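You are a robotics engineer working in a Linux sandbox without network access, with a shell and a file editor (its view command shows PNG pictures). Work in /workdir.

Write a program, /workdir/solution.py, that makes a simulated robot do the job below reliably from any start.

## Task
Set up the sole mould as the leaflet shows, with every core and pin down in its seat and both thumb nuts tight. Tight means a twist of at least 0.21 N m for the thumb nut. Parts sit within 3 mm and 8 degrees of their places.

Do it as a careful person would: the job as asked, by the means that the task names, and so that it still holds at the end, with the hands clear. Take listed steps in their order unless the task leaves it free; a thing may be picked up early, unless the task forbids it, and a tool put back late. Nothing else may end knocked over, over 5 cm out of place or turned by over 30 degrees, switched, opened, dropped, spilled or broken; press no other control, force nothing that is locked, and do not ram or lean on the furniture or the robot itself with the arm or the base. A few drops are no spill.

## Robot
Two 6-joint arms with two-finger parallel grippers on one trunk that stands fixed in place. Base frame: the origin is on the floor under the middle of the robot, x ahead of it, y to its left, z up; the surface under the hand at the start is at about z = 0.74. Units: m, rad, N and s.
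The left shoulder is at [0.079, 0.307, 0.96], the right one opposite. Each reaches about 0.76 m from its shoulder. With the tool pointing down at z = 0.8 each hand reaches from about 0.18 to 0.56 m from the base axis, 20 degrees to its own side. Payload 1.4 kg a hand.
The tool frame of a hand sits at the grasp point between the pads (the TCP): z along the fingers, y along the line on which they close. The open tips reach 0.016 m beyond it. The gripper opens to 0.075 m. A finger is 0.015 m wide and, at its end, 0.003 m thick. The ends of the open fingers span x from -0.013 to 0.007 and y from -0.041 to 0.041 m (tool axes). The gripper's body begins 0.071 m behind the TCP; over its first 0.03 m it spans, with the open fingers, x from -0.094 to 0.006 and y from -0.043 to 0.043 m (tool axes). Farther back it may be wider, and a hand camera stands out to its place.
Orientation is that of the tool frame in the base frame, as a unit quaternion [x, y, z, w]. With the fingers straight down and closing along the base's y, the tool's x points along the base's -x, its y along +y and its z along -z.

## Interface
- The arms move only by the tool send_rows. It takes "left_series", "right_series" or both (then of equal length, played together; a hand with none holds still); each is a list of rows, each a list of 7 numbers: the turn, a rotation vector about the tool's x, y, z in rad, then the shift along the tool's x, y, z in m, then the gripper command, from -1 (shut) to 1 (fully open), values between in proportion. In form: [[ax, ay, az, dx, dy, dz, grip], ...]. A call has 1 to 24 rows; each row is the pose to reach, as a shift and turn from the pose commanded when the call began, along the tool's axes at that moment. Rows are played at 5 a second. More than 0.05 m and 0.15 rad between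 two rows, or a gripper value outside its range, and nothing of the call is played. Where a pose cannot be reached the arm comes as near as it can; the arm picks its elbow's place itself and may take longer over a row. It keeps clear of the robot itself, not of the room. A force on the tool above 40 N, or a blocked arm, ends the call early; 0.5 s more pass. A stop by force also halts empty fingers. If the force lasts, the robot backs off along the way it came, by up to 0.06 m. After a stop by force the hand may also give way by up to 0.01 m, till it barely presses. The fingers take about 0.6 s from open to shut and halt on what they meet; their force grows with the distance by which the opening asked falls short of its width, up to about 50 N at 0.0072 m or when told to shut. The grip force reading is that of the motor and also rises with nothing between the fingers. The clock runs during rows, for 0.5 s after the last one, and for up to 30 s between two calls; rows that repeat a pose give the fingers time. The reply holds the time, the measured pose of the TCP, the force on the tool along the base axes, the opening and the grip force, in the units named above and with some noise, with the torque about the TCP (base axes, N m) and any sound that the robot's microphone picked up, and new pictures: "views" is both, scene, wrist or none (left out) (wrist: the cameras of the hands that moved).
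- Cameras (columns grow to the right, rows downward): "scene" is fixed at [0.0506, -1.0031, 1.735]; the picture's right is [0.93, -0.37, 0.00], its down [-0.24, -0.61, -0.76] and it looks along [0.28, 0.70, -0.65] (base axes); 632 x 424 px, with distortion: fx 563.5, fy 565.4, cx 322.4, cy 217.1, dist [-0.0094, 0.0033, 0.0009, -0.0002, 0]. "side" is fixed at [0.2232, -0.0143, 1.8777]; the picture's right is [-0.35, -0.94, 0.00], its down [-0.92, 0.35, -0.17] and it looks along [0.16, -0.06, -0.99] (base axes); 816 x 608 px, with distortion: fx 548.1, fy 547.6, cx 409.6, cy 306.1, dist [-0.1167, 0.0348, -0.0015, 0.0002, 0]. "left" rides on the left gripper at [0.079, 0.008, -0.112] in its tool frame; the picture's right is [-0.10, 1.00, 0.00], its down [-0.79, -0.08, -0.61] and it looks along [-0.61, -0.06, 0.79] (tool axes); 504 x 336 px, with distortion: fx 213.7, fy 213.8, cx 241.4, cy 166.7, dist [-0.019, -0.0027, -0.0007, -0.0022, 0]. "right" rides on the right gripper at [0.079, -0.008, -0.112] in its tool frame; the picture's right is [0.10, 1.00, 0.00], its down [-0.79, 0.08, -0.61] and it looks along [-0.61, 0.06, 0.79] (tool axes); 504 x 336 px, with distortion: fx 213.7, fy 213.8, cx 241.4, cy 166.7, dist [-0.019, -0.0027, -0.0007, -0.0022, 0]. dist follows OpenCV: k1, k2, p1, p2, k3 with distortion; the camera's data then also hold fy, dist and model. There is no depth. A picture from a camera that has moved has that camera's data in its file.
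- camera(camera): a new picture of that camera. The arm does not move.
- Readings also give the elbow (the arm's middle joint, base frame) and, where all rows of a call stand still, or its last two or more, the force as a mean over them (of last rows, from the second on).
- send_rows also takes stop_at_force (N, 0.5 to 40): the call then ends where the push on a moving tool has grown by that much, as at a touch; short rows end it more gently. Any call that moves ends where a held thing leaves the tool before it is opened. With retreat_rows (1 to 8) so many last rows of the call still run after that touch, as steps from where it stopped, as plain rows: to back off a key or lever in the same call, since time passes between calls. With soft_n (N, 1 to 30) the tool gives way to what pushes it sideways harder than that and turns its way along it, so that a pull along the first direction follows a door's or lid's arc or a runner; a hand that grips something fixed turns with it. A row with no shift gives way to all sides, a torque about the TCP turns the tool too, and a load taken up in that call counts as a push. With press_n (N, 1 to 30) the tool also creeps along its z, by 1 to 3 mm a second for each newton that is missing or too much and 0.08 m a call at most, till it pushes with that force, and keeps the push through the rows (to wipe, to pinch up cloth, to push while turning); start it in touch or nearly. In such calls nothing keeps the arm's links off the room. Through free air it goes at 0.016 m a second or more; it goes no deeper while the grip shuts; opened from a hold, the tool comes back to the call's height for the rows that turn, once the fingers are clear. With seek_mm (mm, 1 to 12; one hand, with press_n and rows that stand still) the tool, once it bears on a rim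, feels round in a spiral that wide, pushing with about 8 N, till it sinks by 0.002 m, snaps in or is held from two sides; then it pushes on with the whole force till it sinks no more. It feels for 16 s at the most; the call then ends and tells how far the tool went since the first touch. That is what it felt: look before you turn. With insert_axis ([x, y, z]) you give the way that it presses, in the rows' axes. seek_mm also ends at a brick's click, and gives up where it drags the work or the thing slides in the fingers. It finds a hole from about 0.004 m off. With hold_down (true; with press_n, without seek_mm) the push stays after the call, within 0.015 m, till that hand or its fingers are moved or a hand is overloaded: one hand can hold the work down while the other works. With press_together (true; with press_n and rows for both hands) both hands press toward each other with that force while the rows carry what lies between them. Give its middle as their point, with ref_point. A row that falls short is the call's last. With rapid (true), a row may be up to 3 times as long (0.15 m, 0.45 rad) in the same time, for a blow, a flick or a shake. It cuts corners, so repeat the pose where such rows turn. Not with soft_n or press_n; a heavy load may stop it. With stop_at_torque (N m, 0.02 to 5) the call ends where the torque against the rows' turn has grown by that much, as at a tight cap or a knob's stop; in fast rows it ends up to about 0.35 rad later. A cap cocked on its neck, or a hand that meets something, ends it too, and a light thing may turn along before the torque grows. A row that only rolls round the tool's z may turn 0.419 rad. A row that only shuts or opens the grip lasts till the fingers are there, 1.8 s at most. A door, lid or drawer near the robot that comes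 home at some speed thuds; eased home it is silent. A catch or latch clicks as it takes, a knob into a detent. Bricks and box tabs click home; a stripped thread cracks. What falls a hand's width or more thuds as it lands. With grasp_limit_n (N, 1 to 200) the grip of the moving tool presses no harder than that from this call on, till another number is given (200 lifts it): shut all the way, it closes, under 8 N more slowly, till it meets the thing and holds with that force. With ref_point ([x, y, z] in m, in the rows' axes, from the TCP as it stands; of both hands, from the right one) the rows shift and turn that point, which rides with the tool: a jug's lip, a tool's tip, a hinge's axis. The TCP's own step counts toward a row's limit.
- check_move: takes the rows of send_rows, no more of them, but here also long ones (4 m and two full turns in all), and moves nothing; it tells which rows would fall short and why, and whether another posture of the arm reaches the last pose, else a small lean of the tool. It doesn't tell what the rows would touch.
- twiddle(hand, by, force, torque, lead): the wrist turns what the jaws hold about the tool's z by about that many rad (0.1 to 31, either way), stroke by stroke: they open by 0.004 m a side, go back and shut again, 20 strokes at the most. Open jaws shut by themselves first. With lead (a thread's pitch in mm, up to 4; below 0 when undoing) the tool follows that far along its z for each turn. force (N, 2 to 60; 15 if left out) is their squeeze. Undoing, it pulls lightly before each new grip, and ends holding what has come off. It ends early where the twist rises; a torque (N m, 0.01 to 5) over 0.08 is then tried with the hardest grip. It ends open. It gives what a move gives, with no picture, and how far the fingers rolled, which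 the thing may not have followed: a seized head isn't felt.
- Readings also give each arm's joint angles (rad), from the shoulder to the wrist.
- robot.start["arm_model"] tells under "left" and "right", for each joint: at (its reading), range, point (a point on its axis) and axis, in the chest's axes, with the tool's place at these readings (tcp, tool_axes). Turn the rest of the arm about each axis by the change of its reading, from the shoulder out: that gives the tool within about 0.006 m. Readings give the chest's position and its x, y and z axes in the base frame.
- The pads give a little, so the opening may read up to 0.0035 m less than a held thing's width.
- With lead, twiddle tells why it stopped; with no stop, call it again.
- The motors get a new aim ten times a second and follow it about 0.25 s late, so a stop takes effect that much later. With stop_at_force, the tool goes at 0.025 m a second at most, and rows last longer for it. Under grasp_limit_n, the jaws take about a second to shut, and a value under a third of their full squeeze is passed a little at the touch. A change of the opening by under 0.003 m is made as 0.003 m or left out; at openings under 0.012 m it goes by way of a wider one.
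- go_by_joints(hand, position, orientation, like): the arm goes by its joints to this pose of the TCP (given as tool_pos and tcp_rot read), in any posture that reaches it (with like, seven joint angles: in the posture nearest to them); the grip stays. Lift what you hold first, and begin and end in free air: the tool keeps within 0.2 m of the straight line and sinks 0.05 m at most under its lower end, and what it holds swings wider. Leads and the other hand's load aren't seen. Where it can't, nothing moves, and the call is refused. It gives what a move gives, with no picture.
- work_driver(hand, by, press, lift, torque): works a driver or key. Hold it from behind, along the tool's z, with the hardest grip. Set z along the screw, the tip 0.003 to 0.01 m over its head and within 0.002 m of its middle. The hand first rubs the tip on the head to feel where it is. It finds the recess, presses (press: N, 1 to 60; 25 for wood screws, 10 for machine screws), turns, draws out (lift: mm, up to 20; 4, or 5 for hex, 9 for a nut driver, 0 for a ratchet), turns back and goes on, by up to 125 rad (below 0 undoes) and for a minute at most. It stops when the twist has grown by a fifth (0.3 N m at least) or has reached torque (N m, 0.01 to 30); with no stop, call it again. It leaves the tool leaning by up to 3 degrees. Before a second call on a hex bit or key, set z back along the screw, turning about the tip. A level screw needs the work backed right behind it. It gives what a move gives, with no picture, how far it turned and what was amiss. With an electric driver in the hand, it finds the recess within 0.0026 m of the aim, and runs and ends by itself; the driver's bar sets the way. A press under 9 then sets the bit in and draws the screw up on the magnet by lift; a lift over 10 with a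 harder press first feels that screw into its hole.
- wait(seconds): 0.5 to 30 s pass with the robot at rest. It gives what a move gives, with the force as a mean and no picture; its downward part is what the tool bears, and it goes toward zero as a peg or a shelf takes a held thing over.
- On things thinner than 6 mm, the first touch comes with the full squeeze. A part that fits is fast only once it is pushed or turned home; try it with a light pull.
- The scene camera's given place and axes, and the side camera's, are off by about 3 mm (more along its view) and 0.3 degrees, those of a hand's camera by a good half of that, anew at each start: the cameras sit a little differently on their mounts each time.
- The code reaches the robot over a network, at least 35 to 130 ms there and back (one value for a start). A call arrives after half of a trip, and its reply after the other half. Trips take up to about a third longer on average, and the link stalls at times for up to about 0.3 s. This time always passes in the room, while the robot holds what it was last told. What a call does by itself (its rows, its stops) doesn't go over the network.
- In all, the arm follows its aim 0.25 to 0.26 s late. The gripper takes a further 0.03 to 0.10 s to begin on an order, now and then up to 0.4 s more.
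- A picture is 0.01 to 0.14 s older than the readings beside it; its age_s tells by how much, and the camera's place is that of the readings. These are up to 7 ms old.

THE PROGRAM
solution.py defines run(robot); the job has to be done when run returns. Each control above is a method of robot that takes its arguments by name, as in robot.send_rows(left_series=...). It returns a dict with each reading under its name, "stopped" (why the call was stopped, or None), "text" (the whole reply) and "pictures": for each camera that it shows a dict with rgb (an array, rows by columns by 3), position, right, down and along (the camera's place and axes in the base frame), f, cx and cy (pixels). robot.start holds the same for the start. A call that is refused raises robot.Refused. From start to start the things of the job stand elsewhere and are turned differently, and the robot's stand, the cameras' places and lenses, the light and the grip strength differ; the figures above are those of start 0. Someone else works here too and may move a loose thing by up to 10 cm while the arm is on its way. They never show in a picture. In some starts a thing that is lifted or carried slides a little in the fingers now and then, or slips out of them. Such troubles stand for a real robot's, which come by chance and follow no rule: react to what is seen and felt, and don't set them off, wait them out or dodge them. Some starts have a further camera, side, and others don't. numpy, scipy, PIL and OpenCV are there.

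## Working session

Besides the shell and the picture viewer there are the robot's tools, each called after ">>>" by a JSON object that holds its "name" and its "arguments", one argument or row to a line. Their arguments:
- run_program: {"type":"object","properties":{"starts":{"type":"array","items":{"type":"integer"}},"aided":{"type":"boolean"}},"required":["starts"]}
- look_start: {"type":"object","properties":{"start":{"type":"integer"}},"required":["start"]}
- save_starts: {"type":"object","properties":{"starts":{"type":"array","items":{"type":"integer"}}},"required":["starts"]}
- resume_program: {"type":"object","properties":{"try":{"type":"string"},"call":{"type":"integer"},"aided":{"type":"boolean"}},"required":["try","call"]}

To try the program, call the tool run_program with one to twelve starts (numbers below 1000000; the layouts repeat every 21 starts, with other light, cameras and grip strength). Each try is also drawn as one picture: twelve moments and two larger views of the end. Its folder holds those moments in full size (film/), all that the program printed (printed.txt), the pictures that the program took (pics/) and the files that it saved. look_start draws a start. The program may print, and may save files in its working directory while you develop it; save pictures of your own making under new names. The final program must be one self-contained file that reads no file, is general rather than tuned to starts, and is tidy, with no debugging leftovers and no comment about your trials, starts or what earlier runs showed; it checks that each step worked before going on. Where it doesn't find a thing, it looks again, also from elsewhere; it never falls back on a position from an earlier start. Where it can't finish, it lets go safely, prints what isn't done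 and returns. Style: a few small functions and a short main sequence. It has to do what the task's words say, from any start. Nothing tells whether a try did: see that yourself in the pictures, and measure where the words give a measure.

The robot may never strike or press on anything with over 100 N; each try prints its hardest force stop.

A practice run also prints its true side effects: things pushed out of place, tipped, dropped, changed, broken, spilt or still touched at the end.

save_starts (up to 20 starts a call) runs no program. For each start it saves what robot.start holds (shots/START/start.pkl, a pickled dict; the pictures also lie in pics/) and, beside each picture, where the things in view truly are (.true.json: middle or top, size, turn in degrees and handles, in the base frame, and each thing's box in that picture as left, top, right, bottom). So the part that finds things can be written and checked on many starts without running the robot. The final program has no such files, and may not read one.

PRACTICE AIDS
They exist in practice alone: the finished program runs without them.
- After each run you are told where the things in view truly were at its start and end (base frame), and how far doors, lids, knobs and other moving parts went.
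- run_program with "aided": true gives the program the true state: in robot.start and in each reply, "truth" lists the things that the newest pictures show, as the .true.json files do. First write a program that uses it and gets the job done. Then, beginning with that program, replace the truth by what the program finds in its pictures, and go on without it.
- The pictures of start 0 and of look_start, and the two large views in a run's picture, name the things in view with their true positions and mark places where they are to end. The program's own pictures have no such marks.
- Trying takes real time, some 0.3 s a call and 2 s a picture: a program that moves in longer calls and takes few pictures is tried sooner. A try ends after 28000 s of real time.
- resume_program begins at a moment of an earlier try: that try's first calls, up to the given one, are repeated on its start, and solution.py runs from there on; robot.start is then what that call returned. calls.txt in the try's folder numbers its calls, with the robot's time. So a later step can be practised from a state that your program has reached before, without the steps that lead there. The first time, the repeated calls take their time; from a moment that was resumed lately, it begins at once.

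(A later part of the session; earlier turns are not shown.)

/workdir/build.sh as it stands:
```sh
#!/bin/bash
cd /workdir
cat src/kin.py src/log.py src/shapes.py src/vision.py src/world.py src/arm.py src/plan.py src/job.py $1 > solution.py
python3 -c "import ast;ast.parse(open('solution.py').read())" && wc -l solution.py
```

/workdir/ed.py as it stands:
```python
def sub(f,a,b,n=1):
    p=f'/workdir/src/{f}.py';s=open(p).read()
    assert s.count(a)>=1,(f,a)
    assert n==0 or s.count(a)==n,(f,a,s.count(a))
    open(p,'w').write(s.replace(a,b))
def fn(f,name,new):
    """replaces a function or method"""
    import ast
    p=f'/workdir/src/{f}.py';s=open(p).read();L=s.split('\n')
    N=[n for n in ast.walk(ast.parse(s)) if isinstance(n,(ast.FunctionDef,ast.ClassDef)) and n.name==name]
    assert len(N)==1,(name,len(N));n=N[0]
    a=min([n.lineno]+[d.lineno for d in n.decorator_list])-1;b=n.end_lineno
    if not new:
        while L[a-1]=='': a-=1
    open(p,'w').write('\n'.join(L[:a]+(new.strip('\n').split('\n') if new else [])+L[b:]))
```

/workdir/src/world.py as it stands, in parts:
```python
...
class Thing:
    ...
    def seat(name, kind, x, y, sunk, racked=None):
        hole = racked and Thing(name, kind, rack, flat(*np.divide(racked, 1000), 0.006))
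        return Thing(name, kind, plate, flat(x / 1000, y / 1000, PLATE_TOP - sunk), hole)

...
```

```bash
cd /workdir; cat src/job.py
```

```text
# ---------------------------------------------------------------- finding things

FAINT = 20  # the least evidence for a fallen part, in pixels of outline


def rise(arm, height=CARRY):
    if arm.place[2] < height - 0.015:
        arm.glide(pose(UP * (height - arm.place[2])) @ arm.T)


def park(arm):
    home = inverse(arm.hand, pose([0.3, 0.42 * SIDE[arm.hand], TABLE + 0.19], tool_turn(0, 0)))
    if np.abs(arm.q - home).max() > 0.1:
        rise(arm)
        arm.swing(home)


def travel(world, arm, q):
    """Takes an arm to a posture above the things, with the other arm out of its way."""
    for other in world.arms:
        if other is not arm:
            park(other)
    rise(arm)
    arm.swing(q)


def hover_over(world, arm, tool, height=CARRY):
    travel(world, arm, arm.solve_near(pose(UP * (height - tool[2, 3])) @ tool))


def views_of(world, point, distance, bearings):
    """Takes the nearer hand's camera round a point, and gives the views that it gets to."""
    arm, views = nearer_arm(world, point), []
    postures = [viewpoint(arm, np.r_[point[:2], TABLE + 0.02], distance, bearing) for bearing in bearings]
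    arm.jaws = WIDEST
    for q in dict.fromkeys(tuple(q) for q in postures if q is not None):
        travel(world, arm, np.array(q))
        views.append(world.look(arm)[0])
    return views


def survey(world, point, things, bearing=None):
    """Looks over the table round a point, for those things whose place isn't known."""
    for view, thing in product(views_of(world, point, 0.28, [bearing]), things):
        if thing.local is None:
            world.seek(nearer_arm(world, point), view, thing)


def examine(world, part, point, spots):
    """Looks at a point from three sides, for a part that has fallen round there or into one of the spots.
    Gives the likeliest way that it lies, if any, and the evidence for it: none unless the views agree."""
    kind, layers, heights = part.kind, [*part.kind.layers, *part.kind.marks], world.heights()
    views = views_of(world, point, 0.17 + kind.rim[:, 1].max(), (-95, 0, 95))
    options, found = [(spot, kind.match) for spot in spots], [(0, 0, None)]
    for T in [T for view in views for T in world.detect(view, part, 0.003, 0.4)[:8]]:
        options.append((replace(part, local=T), kind.match))
        leaning = triangulate(views, layers, T)
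        if len(views) > 1 and is_propped(heights, apply(leaning, kind.middle)):
            options.append((replace(part, local=leaning), kind.match + 0.12))
    for spot, enough in options if views else []:
        spread, floor = PLANAR * [0.003, 0.003, 0.05], (world.floor(spot.place) - 0.001) * kind.round
        fits = [match(view, layers, spot.T, spread, floor, world.outlines(view)) for view in views]
        scores = np.array([score - enough - np.sum((T[:3, 3] - spot.place) ** 2) / 0.012 ** 2 for score, _, T in fits])
        evidence = (scores + 0.1) * [length for _, length, _ in fits] / max(part.losses_at(spot.place), 1)
        note("option", thing=part.name, T=spot.T, spot=spot.parent and spot.parent.name, scores=scores, lengths=np.array([f[1] for f in fits]) / 1000, free=enough - kind.match)  # dev
        agreed = np.median(scores) > -0.08 and evidence.sum() > FAINT
        found.append((evidence.sum() * agreed, evidence.max(), spot))
    evidence, _, spot = max(found, key=lambda find: find[:2])
    return spot, evidence


def hints(world, thing):
    """Places to look for a thing: where it was, where the fixed cameras suggest, and all over the table."""
    yield from thing.trail[:1] + thing.trail[1:][-2:]
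    for name in sorted(set(world.robot.start["pictures"]) - set(SIDE), reverse=True):
        for arm in world.arms:
            park(arm)
        view = View(world.robot.camera(camera=name)["pictures"][name])
        yield from (T[:3, 3] for T in world.detect(view, thing, 0.005, np.inf)[:1])
    yield from np.array(list(product([0.62, 0.4], [0.28, 0, -0.36])))


def nearer_arm(world, place):
    return min(world.arms, key=lambda arm: np.linalg.norm(arm.base[:2] - place[:2]))


def locate(world, thing):
    """Finds a thing that stands on the table."""
    for bearing in (None, -60, 60):
        for point in hints(world, thing):
            survey(world, point, [thing], bearing)
            if thing.known:
                return
    raise Missing("it is nowhere to be seen")


def locate_fallen(world, part, spots):
    """Finds a part that may have fallen, maybe into one of the spots. A glimpse of it is followed up from close by.
    A faint find, or one far from where the part was, counts only if no better one turns up."""
    best, most = None, 0
    for point in hints(world, part):
        for _ in range(3):
            spot, evidence = examine(world, part, point, spots)
            if not spot:
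                break
            off, point = np.linalg.norm(spot.place[:2] - point[:2]), spot.place
            evidence /= max(1, min(np.linalg.norm(point - lost) for lost in part.trail) / 0.25)
            if evidence > most or (evidence and np.linalg.norm(point - best.place) < 0.04):
                best, most = spot, max(evidence, most)
            if off < (0.05 if evidence else 0.02):
                break
        if most > 1.7 * FAINT:
            break
    if not best:
        raise Missing("it is nowhere to be seen")
    world.put(part, best.T)
    part.parent, part.local = best.parent, best.local
    note("found", thing=part.name, T=best.T, spot=best.parent and best.parent.name, most=most)  # dev


def calibrate(world, arm):
    """Looks at the plate from several sides, to learn the errors of an arm."""
    side, count = SIDE[arm.hand], 0
    stations = [(-10, 3, 15, -20, 0), (-6, 3, 10, 75, -15), (-2, 2, 9, -20, 35), (-8, 5, 10, -120, -10)]  # cm, degrees
    for x, y, z, heading, lean in stations:
        place = world.plate.place + np.array([x, y * side, z]) / 100 + UP * PLATE_TOP
        travel(world, arm, arm.solve_near(pose(place, tool_turn(heading * side * DEG, lean * DEG))))
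        count += world.plate in world.look(arm)[1]
    if count < 2:
        raise Trouble(f"the {arm.hand} hand doesn't see the plate")


def get_bearings(world):
    for arm in world.arms:
        arm.anchor()
    locate(world, world.plate)
    for arm in world.arms[::-1]:
        calibrate(world, arm)
        survey(world, np.array([0.55, 0.33 * SIDE[arm.hand]]), world.things)


# ---------------------------------------------------------------- taking and setting down

def best_step(J, error):
    """The joint steps that leave the least error, given how unsure a step of each joint is."""
    options = []
    for chosen in filter(any, product((0, 1), repeat=6)):
        A = J * chosen
        dq = np.linalg.solve(A.T @ A + np.eye(6) / 0.1 ** 2, A.T @ error)
        options.append((np.sum((error - A @ dq) ** 2) + np.sum((A * KICK_SCATTER) ** 2) / 2, dq))
    return min(options, key=lambda option: option[0])[1]


def trim(arm, measure, weights, tries=12):
    """Nudges an arm until the weighted error that measure gives is within one, or at least not far from that."""
    extra = np.zeros((2, 6))
    for left in range(tries, -1, -1):
        point, error = measure()
        note("trim", error=error, weighted=weights @ error)  # dev
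        if np.abs(weights @ error).max() < max(1, 3 - left / 2):
            return
        if np.abs(extra).max() > 0.04:
            break
        dq = best_step(weights @ jacobian(arm.hand, arm.q, point), weights @ error)
        dq = np.clip(dq, np.minimum(Q_MIN - arm.q, 0), np.maximum(Q_MAX - arm.q, 0))
        before, way = arm.q, (np.int32(dq > 0), np.arange(6))
        if np.abs(dq).max() > 0.03:
            dq *= min(1, 0.15 / np.abs(dq).max())
            arm.follow([before + dq * share for share in eased(0)])
        else:
            arm.nudge(dq, extra[way] * (dq != 0))
            note("nudge", dq=dq, got=arm.q - before, extra=extra[way] * (dq != 0), hand=arm.hand, q=before, held=arm.held and arm.held.name)  # dev
            extra[way] += np.clip((dq - (arm.q - before)) / KICK_GAIN / 2, -0.01, 0.01) * (dq != 0)
    arm.anchor()
    arm.jams.append(arm.T)
    raise Trouble("the hand can't be lined up")


def confirm(world, arm, part):
    """Makes sure with a hand's camera that a part still lies where it did.
    One that has been lost and found again at the same place is only hard to see from here."""
    carrier, (view, seen) = part.carrier, world.look(arm)
    mistaken = not carrier.handled and world.twin_odds(view, carrier) > 1.05
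    if mistaken or not (carrier in seen or carrier.losses_at(carrier.place)):
        carrier.lose()
        raise Trouble("it is not where it was")


def squared(grasp, frame):
    """The pose of a part in the tool, once the jaws have centred the frame of its grip and set it square."""
    now = grasp @ frame
    return twist(np.r_[0, -now[1, 3], 0, np.cross(now[:3, 1], [0, 1, 0])], now[:3, 3]) @ grasp


def take(world, part, carry):
    """Grips a part and lifts it."""
    arm = carry.arm
    arm.jaws = carry.opening
    hover_over(world, arm, part.T @ carry.hold)
    for height in (0.028, 0):
        confirm(world, arm, part)
        tool = part.T @ carry.hold
        arm.glide(pose(UP * height) @ tool)

    def measure():
        confirm(world, arm, part)
        if np.linalg.norm(difference(part.T @ carry.hold, tool)[:3]) > 0.01:
            arm.jams.append(arm.T)
            raise Trouble("it has moved")
        return arm.place, difference(part.T @ carry.hold, arm.T)

    axes = np.array([np.cross(tool[:3, 1], UP), tool[:3, 1], UP])
    trim(arm, measure, np.kron(np.eye(2), axes) / np.array([[0.0025, 0.0025, 0.002, 0.025, 0.03, 0.04]]).T, 10)
    arm.set_jaws(0)
    part.handled = True
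    if abs(arm.opening - carry.grip[3]) > 0.005:
        part.lose()
        arm.set_jaws(carry.opening)
        raise Trouble("the jaws didn't close on it")
    world.look(arm)
    arm.held, arm.origin = part, replace(part)
    arm.grasp = squared(inv(arm.T) @ part.T, grip_frame(part.kind, carry.grip))
    if part.parent is world.rack:
        world.put(world.rack, world.rack.T, 0.003)
    part.trail, part.parent, part.local = (part.place,), arm, arm.grasp
    note("took", thing=part.name, local=part.local)  # dev
    arm.glide(pose(UP * 0.025) @ arm.T, 0.004)
    check_hold(world, arm)
    rise(arm, CARRY + 0.01)


def check_hold(world, arm, slides=()):
    """Looks at the things round a hand, and at how its part sits in the fingers. Tells whether it sits as it did."""
    part = arm.held
    view, _ = world.look(arm)
    before = arm.T @ arm.grasp
    T, share = settle(view, part.kind, before, world.floor(part.place), slides)
    slid = bool(slides) and before[2, 3] - T[2, 3] > 0.002
    note("inhand", thing=part.name, share=share, by=difference(T, before))  # dev
    if share > 0.35 and (slid or not part.kind.round):
        part.local = inv(arm.T) @ T
        if slid:
            arm.grasp = part.local
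            note("slid", thing=part.name, near=0, far=share, by=difference(T, before))  # dev
    return share > 0.5 and not slid


def bring(world, arm, goal):
    """Carries the held part to above its goal, keeping it on this side of the plate's far edge."""
    part, plate = arm.held, world.plate.T
    rise(arm, CARRY + 0.01)
    beyond = apply(inv(plate) @ part.T, part.kind.rim)[:, 1].max() - 0.125
    if beyond > 0:
        arm.glide(pose(-plate[:3, 1] * beyond) @ arm.T, 0.02)
    hover_over(world, arm, goal.T @ inv(part.local), CARRY + 0.01)


def let_go(arm):
    arm.held = None
    arm.set_jaws(arm.opening + 0.012)
    rise(arm)


def lay_down(world, arm, goal):
    """Sets the held part on the table. Unless it stands upright, it may roll and has to be found again."""
    part = arm.held
    check_hold(world, arm, SLIDES)
    arm.glide(pose(UP * 0.012) @ goal.T @ inv(part.local))
    arm.glide(pose(UP * -0.003) @ goal.T @ inv(part.local), 0.004)
    world.put(part, twist(PLANAR @ PLANAR.T @ difference(part.T, goal.T), goal.place) @ goal.T)
    let_go(arm)
    if goal.T[2, 2] < 0.999:
        part.lose()


# ---------------------------------------------------------------- seating a part

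SLIDES = (-0.003, -0.006, -0.009)


def lead_error(part, seat, height=0.0):
    """The leading point of a held part, and how it has to move to stand so high over its seat."""
    lead = pose(part.kind.lead)
    now = part.T @ lead
    return now[:3, 3], difference(pose(UP * height) @ seat.T @ lead, now)


def gap(T, seat):
    """How far a part at a pose stands above its seat, where it does most."""
    return (apply(T, seat.kind.rim) - apply(seat.T, seat.kind.rim))[:, 2].max()


def sits_in(world, view, seat):
    """Tells whether a picture shows a part down in a seat."""
    T, share = settle(view, seat.kind, seat.T, world.floor(seat.place) + 0.002, (0.004, 0.008, 0.012))
    note("sits", thing=seat.name, share=share, gap=gap(T, seat))  # dev
    return share > 0.42 and gap(T, seat) < 0.0025


def enter(world, arm, seat):
    """Lines the held part up over its seat and lowers it by the shoulder alone, so that no other joint can jump."""
    part, depth = arm.held, seat.kind.depth
    arc = jacobian(arm.hand, arm.solve(seat.T @ inv(part.local)), apply(seat.T, part.kind.lead + UP * depth))[:3, 1]
    shear = np.eye(6)
    shear[:2, 2] = -arc[:2] / arc[2]

    def measure():
        check_hold(world, arm)
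        point, error = lead_error(part, seat, depth)
        return point, error + np.r_[arc / arc[2] * HOVER, 0, 0, 0]

    arm.glide(pose(arc / arc[2] * HOVER + UP * depth) @ seat.T @ inv(part.local))
    yaw = 0.1 if part.kind.round else 0.008 if depth > 0.02 else 0.02
    trim(arm, measure, shear / np.array([[0.0006, 0.0006, 0.0035, 0.025, 0.025, yaw]]).T, 15)
    fall = lead_error(part, seat, depth - 0.007)[1][2]
    arm.follow([arm.q + np.eye(6)[1] * fall / arc[2] * share for share in eased(2)], 0.5)


def press_home(world, arm, seat):
    """Works the held part down into its seat. Tells whether it got there."""
    part = arm.held
    note("lowered", thing=part.name, error=lead_error(part, seat)[1])  # dev
    for push in (2, 5, 8):
        arm.wiggle(pose(UP * lead_error(part, seat)[1][2]) @ arm.T, push)
        check_hold(world, arm)
        error = lead_error(part, seat)[1]
        note("pushed", thing=part.name, error=error, gap=gap(part.T, seat))  # dev
        if gap(part.T, seat) < 0.0025 and np.linalg.norm(error[:2]) < 0.003:
            return True
        if gap(part.T, seat) > seat.kind.depth - 0.002:
            break
    return False


def insert(world, arm, seat):
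    """Puts the held part down in its seat and lets go.
    The camera can hardly tell how far off the part is, so each try takes it to be a little farther or nearer."""
    part = arm.held
    for farther in (-0.7, -2, 0.7, 2, -3.2) if part.kind.round else (0, 1.2, 0, 2.4, -1.2):
        if not check_hold(world, arm, SLIDES) and part.kind.mass > 0.25:
            raise Trouble("it has shifted in the fingers")
        to_camera = unit((inv(part.local) @ arm.mount)[:2, 3])
        aim = replace(seat, local=seat.local @ flat(*to_camera * farther / 1000))
        enter(world, arm, aim)
        if press_home(world, arm, aim):
            part.parent, part.local = seat.parent, seat.local
            let_go(arm)
            if not sits_in(world, world.look(arm)[0], seat):
                part.lose()
                raise Trouble("it doesn't sit in its seat")
            return
        arm.glide(pose(UP * 0.03) @ arm.T, 0.006)
    raise Trouble("it doesn't go into its seat")


def deliver(world, arm, goal):
    bring(world, arm, goal)
    (lay_down if goal.parent is None else insert)(world, arm, goal)


def flat_hand(world, arm, part, length, leans, tip):
    """Finds how to lay a hand on its side, with the lower fingertip at a place by a part, and to draw it back.
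    Gives the pose of the tool on the part and the way that it points; both are None where the arm falls short."""
    heights, body, ways = world.heights([part]), part.body, [(np.inf, None, None)]
    for lean, side, turn in product(leans, (1, -1), (0, 15 * DEG)):
        heading = heading_to(arm, part.place) - side * turn
        R, away = tool_turn(heading, lean) @ rot(UP * side * np.pi / 2), rot(UP * heading)[:, 0]
        ahead, height = tip(((body - body.mean(0)) @ away).max())
        lower = np.array([PAD[0], (arm.jaws / 2 + 0.002) * np.sign(-R[2, 1]), 0.015])
        tool = pose(np.r_[body.mean(0)[:2], height] + away * ahead - R @ lower, R)
        short = np.linalg.norm(arm.model(arm.solve_near(tool))[0][:3, 3] - tool[:3, 3])
        path = [pose(UP * 0.002 - away * length * share) @ tool for share in (0, 0.5, 1)]
        if short < 0.005 and all(is_clear(T, heights, arm.jaws) for T in path):
            ways.append((lean + 100 * short - 0.1 * side * SIDE[arm.hand], inv(part.T) @ tool, away))
    return min(ways, key=lambda way: way[0])[1:]


def drag(world, part):
    """Draws a part that no grip reaches nearer: hooked by its far edge, or else pinched by its near rim.
    Tells whether it could."""
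    arm, top = nearer_arm(world, part.place), part.body[:, 2].max()
    arm.jaws, length = 0, np.linalg.norm((part.place - arm.base)[:2]) - (0.48 if stance_of(part.T) else 0.6)
    leans = np.arange(50, 71, 4) * DEG
    hold, away = flat_hand(world, arm, part, length, leans, lambda radius: (radius + 0.009, top - 0.004))
    pinch = hold is None and part.kind is NUT and stance_of(part.T) != 1
    if pinch:
        arm.jaws, length = 0.022, 0.05
        hold, away = flat_hand(world, arm, part, length, [66 * DEG], lambda radius: (0.006 - radius, TABLE))
    if hold is None or length < 0.03:
        return False
    note("drag", lean=np.arccos(-hold[2, 2]) / DEG, pinch=pinch)  # dev

    def move(back, up, push=0.0):
        arm.glide(pose(UP * up - away * back) @ part.T @ hold, 0.008, push)

    hover_over(world, arm, part.T @ hold)
    confirm(world, arm, part)
    move(0.012 * pinch, 0.025)
    world.look(arm)
    move(0.012 * pinch, 0.01)
    move(0.012 * pinch, -0.002, 1.5)
    if pinch:
        move(0, -0.002, 1)
        arm.set_jaws(0, 8)
        move(length, 0.002)
        arm.set_jaws(0.022)
        move(length + 0.015, 0.002)
    else:
        move(length, -0.002, 1.5 + 15 * part.kind.mass)
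    part.carrier.lose(-away * length)
    return True


def shove(world, part):
    """Pushes a part that is hemmed in toward open ground, with the fingers shut. Tells whether it could."""
    heights, body, middle = world.heights([part]), np.vstack([part.body, part.place]), apply(part.T, part.kind.middle)
    arm, ways = nearer_arm(world, middle), []
    for way, heading, lean in product(TURNS, TURNS[::2], LEANS[[0, 7, -1]]):
        along, R = rot(UP * way)[:, 0], tool_turn(heading, lean)
        tool = pose(middle + along * (((body - middle) @ along).min() - 0.01) - UP * 0.002 - R[:, 2] * 0.015, R)
        steps = np.linspace(0 * along, 0.035 * along, 6)
        blocked = np.mean(height_at(heights, body + steps[:, None]) > body[:, 2] + 0.002)
        cost = 30 * blocked + 0.3 * along[0] + max(strain(arm, pose(step) @ tool, heights, 0) for step in steps)
        ways.append((cost, inv(part.T) @ tool, steps[-1]))
    cost, hold, shift = min(ways, key=lambda way: way[0])
    if cost == np.inf or part.parent:
        return False
    note("shove", shift=shift, cost=cost, tool=part.T @ hold)  # dev
    arm.jaws = 0
    hover_over(world, arm, part.T @ hold)
    for step in (UP * 0.025, 0 * UP, shift):
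        world.look(arm)
        arm.glide(pose(step) @ part.T @ hold, 0.006)
    part.lose(shift)
    return True


# ---------------------------------------------------------------- turning the nuts

PITCH = 0.00125
SWEEP = 92 * DEG
NUT_JAWS = 0.043
NUT_DOWN = PLATE_TOP + RING_TOP
TWIST, TIGHT = 0.55, 0.35   # N m: what the wrist tries, and what the nut has to withstand of it


def withstands_twist(arm):
    """Twists the nut between the jaws in small steps, and tells whether it no longer gives."""
    twists = []
    for _ in range(6):
        before = arm.q[5]
        arm.send([arm.rest(arm.q) + np.eye(6)[5] * (BAND + TWIST / STIFFNESS)] * 3)
        note("twist", turned=arm.q[5] - before, lag=arm.aim - arm.q)  # dev
        twists.append(TWIST - (arm.q[5] - before) * STIFFNESS[5])
        if twists[-1] < TIGHT / 2:
            return False
    return np.mean(twists[1:]) > TIGHT


def tighten(world, nut):
    """Spins a nut down its stud, stroke by stroke with a light grip, and then twists it tight."""
    arm, miss = nearer_arm(world, nut.place), np.zeros(3)
    outward, down = heading_to(arm, nut.place), replace(nut, local=flat(*nut.local[:2, 3], NUT_DOWN))

    def tool(turn, shift=0):
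        return pose(down.place - UP * 0.001 + shift) @ hold_pose(NUT, (0, 0, outward + turn), 13 * DEG)

    def stroke(end, shift=0, push=0.0):
        start = np.angle(complex(arm.T[1, 1], -arm.T[0, 1]) * np.exp(-1j * outward))
        shares = eased(abs(end - start) / 0.26)
        arm.follow([arm.solve_near(tool(start + (end - start) * share, shift * share)) for share in shares], push)

    def measure():
        world.look(arm)
        return arm.place, difference(tool(back), arm.T)

    arm.jaws = NUT_JAWS
    hover_over(world, arm, tool(0))
    for height in (0.03, 0):
        world.look(arm)
        arm.glide(tool(0, UP * height))
    for back in SWEEP - np.tile([0, 20], 10) * DEG:  # at some angles the jaws get no purchase on the knurl
        stroke(back, miss)
        miss = np.clip(miss + 0.7 * (tool(back) - arm.T)[:3, 3], -0.004, 0.004)
        trim(arm, measure, np.diag(1 / np.array([0.003, 0.003, 0.0025, 0.04, 0.04, 0.3])), 7)
        arm.set_jaws(0)
        if arm.opening < 0.02:
            nut.lose()
            let_go(arm)
            raise Trouble("it has come off its stud")
        tight = withstands_twist(arm)
        if not tight:
            arm.set_jaws(0, 12)
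            stroke(-SWEEP, push=1)
        note("stroke", torque=(arm.aim - arm.q - BAND)[5] * STIFFNESS[5], opening=arm.opening)  # dev
        arm.set_jaws(NUT_JAWS)
        nut.local = flat(*nut.local[:2, 3], max(nut.local[2, 3] - PITCH * (back + SWEEP) / (2 * np.pi), NUT_DOWN))
        if tight:
            break
    rise(arm)
    if not (tight and sits_in(world, world.look(arm)[0], down)):
        raise Trouble("it doesn't get tight")


# ---------------------------------------------------------------- the job


def advance(world, parts, seat):
    """Takes one of several like parts a step toward a seat."""
    for arm in world.arms:
        rise(arm)
        if arm.held:
            return deliver(world, arm, arm.origin)
    for part in parts:
        if part.handled and part.local is None:
            return locate_fallen(world, part, [spot for spot in (part.hole, seat) if spot and spot.known])
        if not part.known:
            return locate(world, part.carrier)
    parts = sorted(parts, key=lambda part: (not part.handled, part.place[0]))
    for part in parts:
        carry = plan_carry(world, part, seat, stance_of(part.T))
        if carry.arm:
            note("plan", thing=part.name, hand=carry.arm.hand, grip=carry.grip, hold=carry.hold, cost=carry.cost, final=carry.goal.parent is world.plate)  # dev
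            take(world, part, carry)
            return deliver(world, carry.arm, carry.goal)
    if not any(move(world, part) for move in (drag, shove) for part in parts):
        parts[0].carrier.lose()
        raise Trouble("no grip reaches it")


def fill(world, seat):
    """Brings a part to a seat, and begins anew where a step goes amiss."""
    parts = [part for part in world.parts if part.kind is seat.kind and part.parent is not world.plate]
    why = "it can't be brought within reach"
    for _ in range(24):
        try:
            for part in parts:
                if part.parent is world.plate:
                    return tighten(world, part) if part.kind is NUT else None
            advance(world, parts, seat)
        except (Trouble, world.robot.Refused) as trouble:
            note("trouble", thing=seat.name, text=str(trouble))  # dev
            why = trouble
            if isinstance(trouble, Missing):
                break
    raise Trouble(why)


def clear_away(world):
    """Puts back what a hand still holds and takes both hands out of the way."""
    for arm in world.arms:
        with suppress(Trouble, world.robot.Refused):
            if arm.held:
                deliver(world, arm, arm.origin)
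        with suppress(Trouble, world.robot.Refused):
            if arm.held:
                spot = flat(*clear_spot(world, world.heights()), TABLE, yaw_of(arm.held.T))
                deliver(world, arm, replace(arm.held, parent=None, local=spot))
        with suppress(Trouble, world.robot.Refused):
            park(arm)


def run(robot):
    robot = logged(robot)  # dev
    world = World(robot)
    to_do = list(world.seats)
    try:
        get_bearings(world)
        while to_do:
            fill(world, to_do[0])
            to_do.pop(0)
        print("The mould is set up.")
    except (Trouble, robot.Refused) as trouble:
        print(f"Stopped at the {to_do[0].name}: {trouble}. Not done: {', '.join(seat.name for seat in to_do)}.")
    clear_away(world)
```

```bash
cd /workdir; python3 - <<'E'
exec(open('ed.py').read())
sub('src/job.py','''            why = trouble
            if isinstance''','''            print(f"Trouble with the {seat.name}: {trouble}.")
            why = trouble
            if isinstance''')
E
./build.sh; cat src/arm.py src/plan.py
```

```text
1863 solution.py


# ---------------------------------------------------------------- moving an arm

STIFFNESS = np.array([80, 80, 80, 10, 10, 10.0])
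BAND = np.array([8.5, 14, 19, 21, 18, 14]) / 1000     # how far friction makes a joint trail its aim
BAND_PER_REACH = np.array([0, 0.04, 0, 0, 0, 0])
SAG = np.array([0, -4.5, -4, -1, 0, 0]) / 1000
BACKLASH = np.array([2, 0.5, 0.5, 1, 1.5, 1]) / 1000
KICK = np.array([2.15, 1.8, 2.0, 1.8, 1.65, 1.95])     # a short kick of so many bands just stirs a joint
KICK_GAIN = np.array([0.3, 0.5, 0.5, 0.25, 0.27, 0.33])
KICK_SCATTER = np.array([2.5, 5, 7, 3, 2, 1.5]) / 1000
WIDEST = 0.075


class Arm:
    """An arm: its readings, the model of their errors, and its moves."""

    def __init__(self, world, hand, slots):
        self.world, self.robot, self.hand, self.slots = world, world.robot, hand, slots
        self.base = LINKS[0] * [1, SIDE[hand], 1]
        self.errors = np.r_[np.zeros(22), -10, np.zeros(6), -3, -1.5, -0.7, -1.3, -2.5, -1.3, np.zeros(6)] / 1000
        self.held = self.grasp = self.origin = None     # the part in the hand, its pose there, and where it came from
        self.jams = []                                  # tool poses at which something was in the way
        self.jaws, self.squeeze, self.play = WIDEST, 200, np.zeros(6)
        start = self.robot.start
        self.q = self.aim = joints_from_reading(hand, start["arm_model"][hand]["at"])
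        self.opening = start[hand + "_grip_width"]
        view = View(start["pictures"][hand])
        self.given_mount = inv(forward(hand, self.q)) @ view.T
        self.mount = true_mount(view, self.given_mount, self.opening)

    def model(self, q, play=0):
        """The true pose of the tool at these readings, and how it depends on the errors: those of the joints,
        the stand and the tool, the play in the gears, and a rest that holds only near the present posture."""
        x = self.errors
        by_joint = np.hstack([np.eye(6), np.diag(np.sin(q)), np.diag(np.cos(q))])
        q = q + by_joint @ x[:18] + play * x[29:35]
        T = forward(self.hand, q)
        J = jacobian(self.hand, q, T[:3, 3])
        by_stand, by_tool = lever(T[:3, 3] - self.base)[:, :5], np.kron(np.eye(2), T[:3, :3])
        A = np.hstack([J @ by_joint, by_stand, by_tool, J * play, np.eye(6)])
        return twist(np.r_[x[18:23], 0], self.base) @ twist(x[35:], T[:3, 3]) @ T @ pose(x[23:26], rot(x[26:29])), A

    @property
    def T(self):
        return self.model(self.q, self.play)[0]

    @property
    def place(self):
        return self.T[:3, 3]

    def tilt_doubt(self):
        A = self.model(self.q)[1][3:5]
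        return np.sqrt(np.max(A @ self.world.P[np.ix_(self.slots, self.slots)] @ A.T))

    def solve(self, T):
        """The readings at which the tool truly has this pose."""
        q = inverse(self.hand, T)
        for _ in range(3):
            q = inverse(self.hand, forward(self.hand, q) @ inv(self.model(q)[0]) @ T)
        return q

    def solve_near(self, T):
        """Like solve, but draws the pose toward the arm's base until it is within reach."""
        inward = (self.base - T[:3, 3]) * [1, 1, 0]
        for share in np.arange(0, 0.3, 0.002):
            q = self.solve(pose(inward * share) @ T)
            if q[2] > Q_MIN[2] + 0.02:
                break
        return np.clip(q, Q_MIN, Q_MAX)

    def band(self, q):
        return BAND + BAND_PER_REACH * np.linalg.norm(forward(self.hand, q)[:2, 3] - self.base[:2])

    def take_reading(self, q):
        keep = np.exp(-np.linalg.norm(q - self.q) / 0.7)
        self.errors[35:] *= keep
        self.world.blur(self.slots[35:], keep, SCATTER * (1 - keep ** 2))
        self.q, self.play = q, np.clip((self.aim - self.rest(q)) / self.band(q), -1, 1)

    def take_reply(self, reply):
        self.take_reading(read_joints(self.hand, reply))
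        self.opening = reply[self.hand + "_grip_width"]
        slack = jacobian(self.hand, self.q, self.place) * BACKLASH / 2
        self.world.blur(self.slots[35:], 1, slack @ slack.T)
        note("state", hand=self.hand, q=self.q, aim=self.aim, tool=self.T, rest=self.rest(self.q), held=self.held and self.held.name, opening=self.opening)  # dev

    def picture(self):
        view = View(self.robot.camera(camera=self.hand)["pictures"][self.hand])
        self.take_reading(inverse(self.hand, view.T @ inv(self.given_mount)))
        view.T = self.T @ self.mount
        view.blocked = hand_mask(view, self.T, self.opening)
        return view

    def rest(self, q, push=0.0):
        """The aim at which the joints just bear the load at q, and push the tool down with some force."""
        tool = forward(self.hand, q)
        torque = -jacobian(self.hand, q, tool[:3, 3])[2] * push
        if self.held:
            torque += jacobian(self.hand, q, (tool @ self.held.local)[:3, 3])[2] * self.held.kind.mass * 9.81
        return q + SAG + torque / STIFFNESS

    def anchor(self):
        """Aims at where the arm stands, so that the commanded pose is known again."""
        self.aim = np.clip(self.q, Q_MIN, Q_MAX)
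        T = forward(self.hand, self.aim)
        self.take_reply(self.robot.go_by_joints(hand=self.hand, position=T[:3, 3].tolist(),
                                                orientation=Rotation.from_matrix(T[:3, :3]).as_quat().tolist()))

    def send(self, aims):
        """Plays joint aims, one a row. Tells why the arm was stopped, if it was."""
        aims, grip = np.clip(aims, Q_MIN - 0.02, Q_MAX), min(2 * float(self.jaws) / WIDEST - 1, 1)
        note("send", hand=self.hand, aims=aims, q=self.q)  # dev
        for first in range(0, len(aims), 24):
            back = inv(forward(self.hand, self.aim))
            steps = [back @ forward(self.hand, q) for q in aims[first:first + 24]]
            rows = [[*rotvec(D[:3, :3]).tolist(), *D[:3, 3].tolist(), grip] for D in steps]
            reply = self.robot.send_rows(**{self.hand + "_series": rows}, rapid=True, grasp_limit_n=self.squeeze)
            self.aim = aims[first:first + 24][-1]
            self.take_reply(reply)
            stop = reply["stopped"] or ("out of reach" in reply["text"] and "out of reach")
            for arm in self.world.arms if stop else []:
                arm.anchor()
            if self.held and (self.opening < 0.004 or "left the tool" in reply["text"]):
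                self.held.lose()
                self.held = None
                raise Trouble("it slipped out of the fingers")
            if stop:
                return stop
        return None

    def follow(self, path, push=0.0):
        """Goes through joint angles, with the aim ahead by what friction and load take.
        Friction alone can look like an obstacle, so only a second stop counts."""
        for _ in range(2):
            aims, way, last = [], np.zeros(6), self.q
            for q in path:
                way, last = np.clip(way + (q - last) / 0.005, -1, 1), q
                aims.append(self.rest(q, push) + way * self.band(q))
            stop = self.send(aims + aims[-1:])
            if not stop:
                return
            path = path[np.argmin(np.linalg.norm(np.array(path) - self.q, axis=1)):]
            if np.abs(path[-1] - self.q).max() < 0.025:
                return
        self.jams.append(self.model(path[-1])[0])
        raise Trouble(stop)

    def swing(self, goal):
        """Goes by the joints, without dipping under the lower end of the way."""
        ends = [forward(self.hand, q)[:3, 3] for q in (self.q, goal)]
        rows = max(np.abs(goal - self.q).max() / 0.16, np.linalg.norm(ends[1] - ends[0]) / 0.028)
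        path = [self.q + (goal - self.q) * share for share in eased(rows)]
        for q in path:
            place = forward(self.hand, q)[:3, 3]
            q[1] += max(0, min(ends[0][2], ends[1][2]) - place[2]) / min(jacobian(self.hand, q, place)[2, 1], -0.2)
        self.follow(path)

    def glide(self, T, step=0.012, push=0.0):
        """Takes the tool to a pose along a straight line."""
        start = self.T
        motion = difference(T, start)
        rows = max(np.linalg.norm(motion[:3]) / step, np.linalg.norm(motion[3:]) / 0.15)
        self.follow([self.solve_near(twist(motion * share, start[:3, 3]) @ start) for share in eased(rows)], push)

    def nudge(self, dq, extra):
        """Moves joints by less than their friction band, with a short kick."""
        rest, band = self.rest(self.q), np.sign(dq) * self.band(self.q)
        self.send([rest - 0.8 * band, rest + KICK * band + dq / KICK_GAIN + extra, rest - 0.8 * band, rest + dq / 2])

    def wiggle(self, T, push):
        """Presses toward a pose, with the joints rocking so that they don't stick."""
        q = self.solve(T)
        aim = self.rest(q, push) + np.clip((q - self.q) / 0.005, -1, 1) * self.band(q)
        rock = [BAND * [1, 0, 1, 1, 1, 1] * np.cos(k * np.pi / 2 + np.array([0, 0, 1.5, 1.5, 0, 1])) for k in range(8)]
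        self.send([*(aim + np.array(rock)), aim])

    def set_jaws(self, opening, squeeze=200):
        self.jaws, self.squeeze = opening, squeeze
        self.send([self.rest(self.q)] * 4)


def eased(rows):
    """Shares of a way that starts and ends gently."""
    count = int(rows) + 3
    return 0.5 - 0.5 * np.cos(np.pi * np.arange(1, count + 1) / count)


# ---------------------------------------------------------------- choosing grips and viewpoints

PAD = np.array([0.0005, 0, 0.008])
LEANS = np.r_[1:40:3, 40:47:1.5] * DEG
CARRY = TABLE + 0.1
HOVER = 0.005
JAM_SIZE = np.array([0.03, 0.03, 0.12, 0.3, 0.3, 0.3])


@dataclass
class Carry:
    """A way to move a part with one grip."""
    cost: float = np.inf
    arm: Arm = None
    grip: tuple = None
    opening: float = WIDEST     # of the jaws as they come down
    hold: np.ndarray = None     # the pose of the tool on the part
    goal: Thing = None          # the seat that the part ends in


def heading_to(arm, place):
    return np.arctan2(*(place - arm.base)[1::-1])


def grip_frame(kind, grip):
    return flat(*grip[:2], (kind.tips + kind.layers[0].top) / 2, grip[2])


def hold_pose(kind, grip, lean, deep=1.0, up=UP):
    """The pose of the tool on a part, given which of the part's directions points up.
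    On a part that has to be turned back the fingertips stay a little short."""
    frame, R = grip_frame(kind, grip), tool_turn(0, lean)
    x, _, z = up @ frame[:3, :3]
    under = (frame[2, 3] - kind.tips) * deep + (FINGER[1:5] @ R[2]).min()
    return frame @ pose(R=rot([0, np.arctan2(x, z), 0])) @ pose([-R[0] @ (PAD + UP * 0.0035 * (z < 0.5)), 0, -under], R)


@lru_cache
def hand_points(opening):
    """Points on the fingers, the gripper's body and the camera, in the tool frame."""
    finger = np.vstack([np.linspace(a, b, 8) for a, b in zip(FINGER, np.roll(FINGER, -1, 0))]) + [0, opening / 2, 0]
    body = [(x, y, -0.069 - 0.22 * x * (y < 0.04))
            for x, y in product(np.linspace(-0.094, 0.006, 8), np.linspace(0, 0.047, 5))]
    camera = list(product([0.06, 0.08, 0.109], np.linspace(0, 0.032, 5), [-0.086, -0.11, -0.135]))
    half = np.vstack([finger, body, camera])
    return np.vstack([half, half * [1, -1, 1]])


def is_clear(tool, heights, *openings):
    points = apply(tool, np.vstack([hand_points(opening) for opening in openings]))
    return np.all(points[:, 2] > height_at(heights, points) + 0.001)


def strain(arm, tool, heights, *openings, lift=0.0):
    """How awkward it is to reach a tool pose and to lift from there; infinite where the hand would touch something."""
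    far_off = leeway(inverse(arm.hand, pose((arm.base - tool[:3, 3]) * 0.04) @ tool)) < -0.02
    if far_off or not is_clear(tool, heights, *openings):
        return np.inf
    room = leeway(arm.solve(pose(UP * lift) @ tool))
    jams = sum(np.linalg.norm(difference(tool, jam) / JAM_SIZE) < 1 for jam in arm.jams)
    return 0.05 / (room + 0.02) ** 2 + jams if room > 0.02 else np.inf


def slant(tool):
    return ((np.arccos(-tool[2, 2]) + 0.2) / 0.6) ** 2 / 2


def setting_strain(arm, goal, hold, heights, width):
    tool, lift = goal.T @ hold, min(goal.kind.depth, 0.02) + HOVER
    return slant(tool) + strain(arm, tool, heights, width, width + 0.01, lift=lift)


def turned(seat, turn):
    return replace(seat, local=seat.local @ flat(yaw=turn))


def carries(arm, start, goal, heights, lean, deep, slack):
    """The ways for an arm to take a part from a pose to a seat, with the fingers at one lean, depth and opening."""
    kind, up, takes = goal.kind, start[2, :3], []
    for grip in kind.grips:
        if abs(up[1] * np.cos(grip[2]) - up[0] * np.sin(grip[2])) < 0.55:
            hold, opening = hold_pose(kind, grip, lean, deep, up), min(grip[3] + slack, WIDEST)
            cost = strain(arm, start @ hold, heights, opening, grip[3])
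            if cost < 3:
                takes.append(Carry(cost / 2 + slant(start @ hold) + 10 * (1 - deep), arm, grip, opening, hold))
    for rank, way in enumerate(sorted(takes, key=lambda way: way.cost)):
        for turn in TURNS if kind.round and rank < 2 else [0]:
            end, dislike = turned(goal, turn), (3 if kind is STAMP and up[2] > 0.99 else 0.05) * (turn != 0)
            if abs((end.T @ way.hold)[2, 1]) < 0.1:
                cost = way.cost + dislike + setting_strain(arm, end, way.hold, heights, way.grip[3])
                yield replace(way, goal=end, cost=cost)


def best_carry(world, start, goal, heights):
    """The least awkward way to take a part from a pose to a seat. The grip is shallow or cramped only if need be."""
    best, leans = Carry(), LEANS if start[2, 2] > 0.7 else np.r_[LEANS, -LEANS]
    for room in ((1.0, 0.018), (0.65, 0.018), (0.3, 0.018), (0.6, 0.008)):
        if best.cost > 8:
            ways = [way for arm, lean in product(world.arms, leans)
                    for way in carries(arm, start, goal, heights, lean, *room)]
            best = min([best, *ways], key=lambda way: way.cost)
    return best


def clear_spot(world, heights):
    """A free place on the table in front of the plate, where both arms reach."""
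    room = cv2.distanceTransform(np.uint8(heights < TABLE + 0.001), cv2.DIST_L2, 5) * CELL
    wish = [world.plate.place[0] - 0.225, 0]
    cost = np.linalg.norm(GRID - wish, axis=2) - 3 * np.minimum(room, 0.085)
    return GRID[np.unravel_index(np.argmin(cost), cost.shape)]


def stops(world, part, heights, stance):
    """Seats where a part may be left in a stance, to be taken up with another grip.
    Over the table a hand can't lean far enough to change the stance, so the part is left to tip the last bit."""
    if part.hole and part.hole.known and stance == 0:
        return [part.hole]
    tilt = (90 * stance + 11 * (stance < stance_of(part.T))) * DEG
    yaws = TURNS[::3] if np.sin(tilt) > 0.1 else [0] if part.kind.round else TURNS[[0, 2, -2, 4, -4]]
    roll = max(part.kind.rolls, key=lambda roll: max(rot(UP * roll * DEG)[1] @ part.T[2, :3], 0.5)) * DEG
    spot = flat(*clear_spot(world, heights), TABLE, yaw_of(world.plate.T))
    return [Thing(part.name, part.kind, None, spot @ flat(yaw=yaw) @ part.kind.tilted(tilt, roll)) for yaw in yaws]


def plan_carry(world, part, seat, stance):
    """The next carry that brings a part from a stance toward its seat. One that has fallen over is first turned back;
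    one that leans and can't be set upright is first laid down."""
    heights = world.heights([part])
    goals = stops(world, part, heights, stance - 1) if stance else [seat]

    def onward(start):
        return min((best_carry(world, start, goal, heights) for goal in goals), key=lambda way: way.cost)

    best = onward(part.T)
    for stop in stops(world, part, heights, stance) if best.cost > 4 + 4 * stance else []:
        first = best_carry(world, part.T, stop, heights)
        cost = 0.3 * first.cost + onward(stop.T).cost + 1 if first.arm else np.inf
        if cost < best.cost:
            best = replace(first, cost=cost)
    return best if best.arm or stance or part.T[2, 2] > 0.95 else plan_carry(world, part, seat, 1)


def viewpoint(arm, point, distance, bearing):
    """Joint angles from which a hand's camera sees a point: from above, or else at a slant along a bearing.
    Where the arm falls short, the point is seen from farther off or at the picture's side."""
    found = [(np.inf, None)]
    wish = -UP if bearing is None else tool_turn(heading_to(arm, point) + bearing * DEG, 32 * DEG)[:, 2]
    headings, leans = range(-150, 151, 15), range(-35, 45, 7)
    for heading, lean, farther, aside in product(headings, leans, (1, 1.3, 1.7), (-0.6, 0, 0.6)):
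        R, aim = tool_turn(heading * DEG, lean * DEG), arm.mount[:3, :3] @ [aside, -0.15, 1]
        tool = pose(point - R @ (aim * distance * farther + arm.mount[:3, 3]), R)
        tool[2, 3] = max(tool[2, 3], CARRY)
        q = inverse(arm.hand, tool)
        in_front = tool[0, 3] > 0.28 and tool[1, 3] * SIDE[arm.hand] > -0.15
        if in_front and leeway(q) > 0.12 and is_clear(tool, STAND, WIDEST):
            found.append((0.05 * abs(q[5]) - wish @ R @ unit(aim) + farther + 0.3 * abs(aside), q))
    return min(found, key=lambda view: view[0])[1]Traceback (most recent call last):
  File "<stdin>", line 2, in <module>
  File "<string>", line 2, in sub
FileNotFoundError: [Errno 2] No such file or directory: '/workdir/src/src/job.py.py'
```

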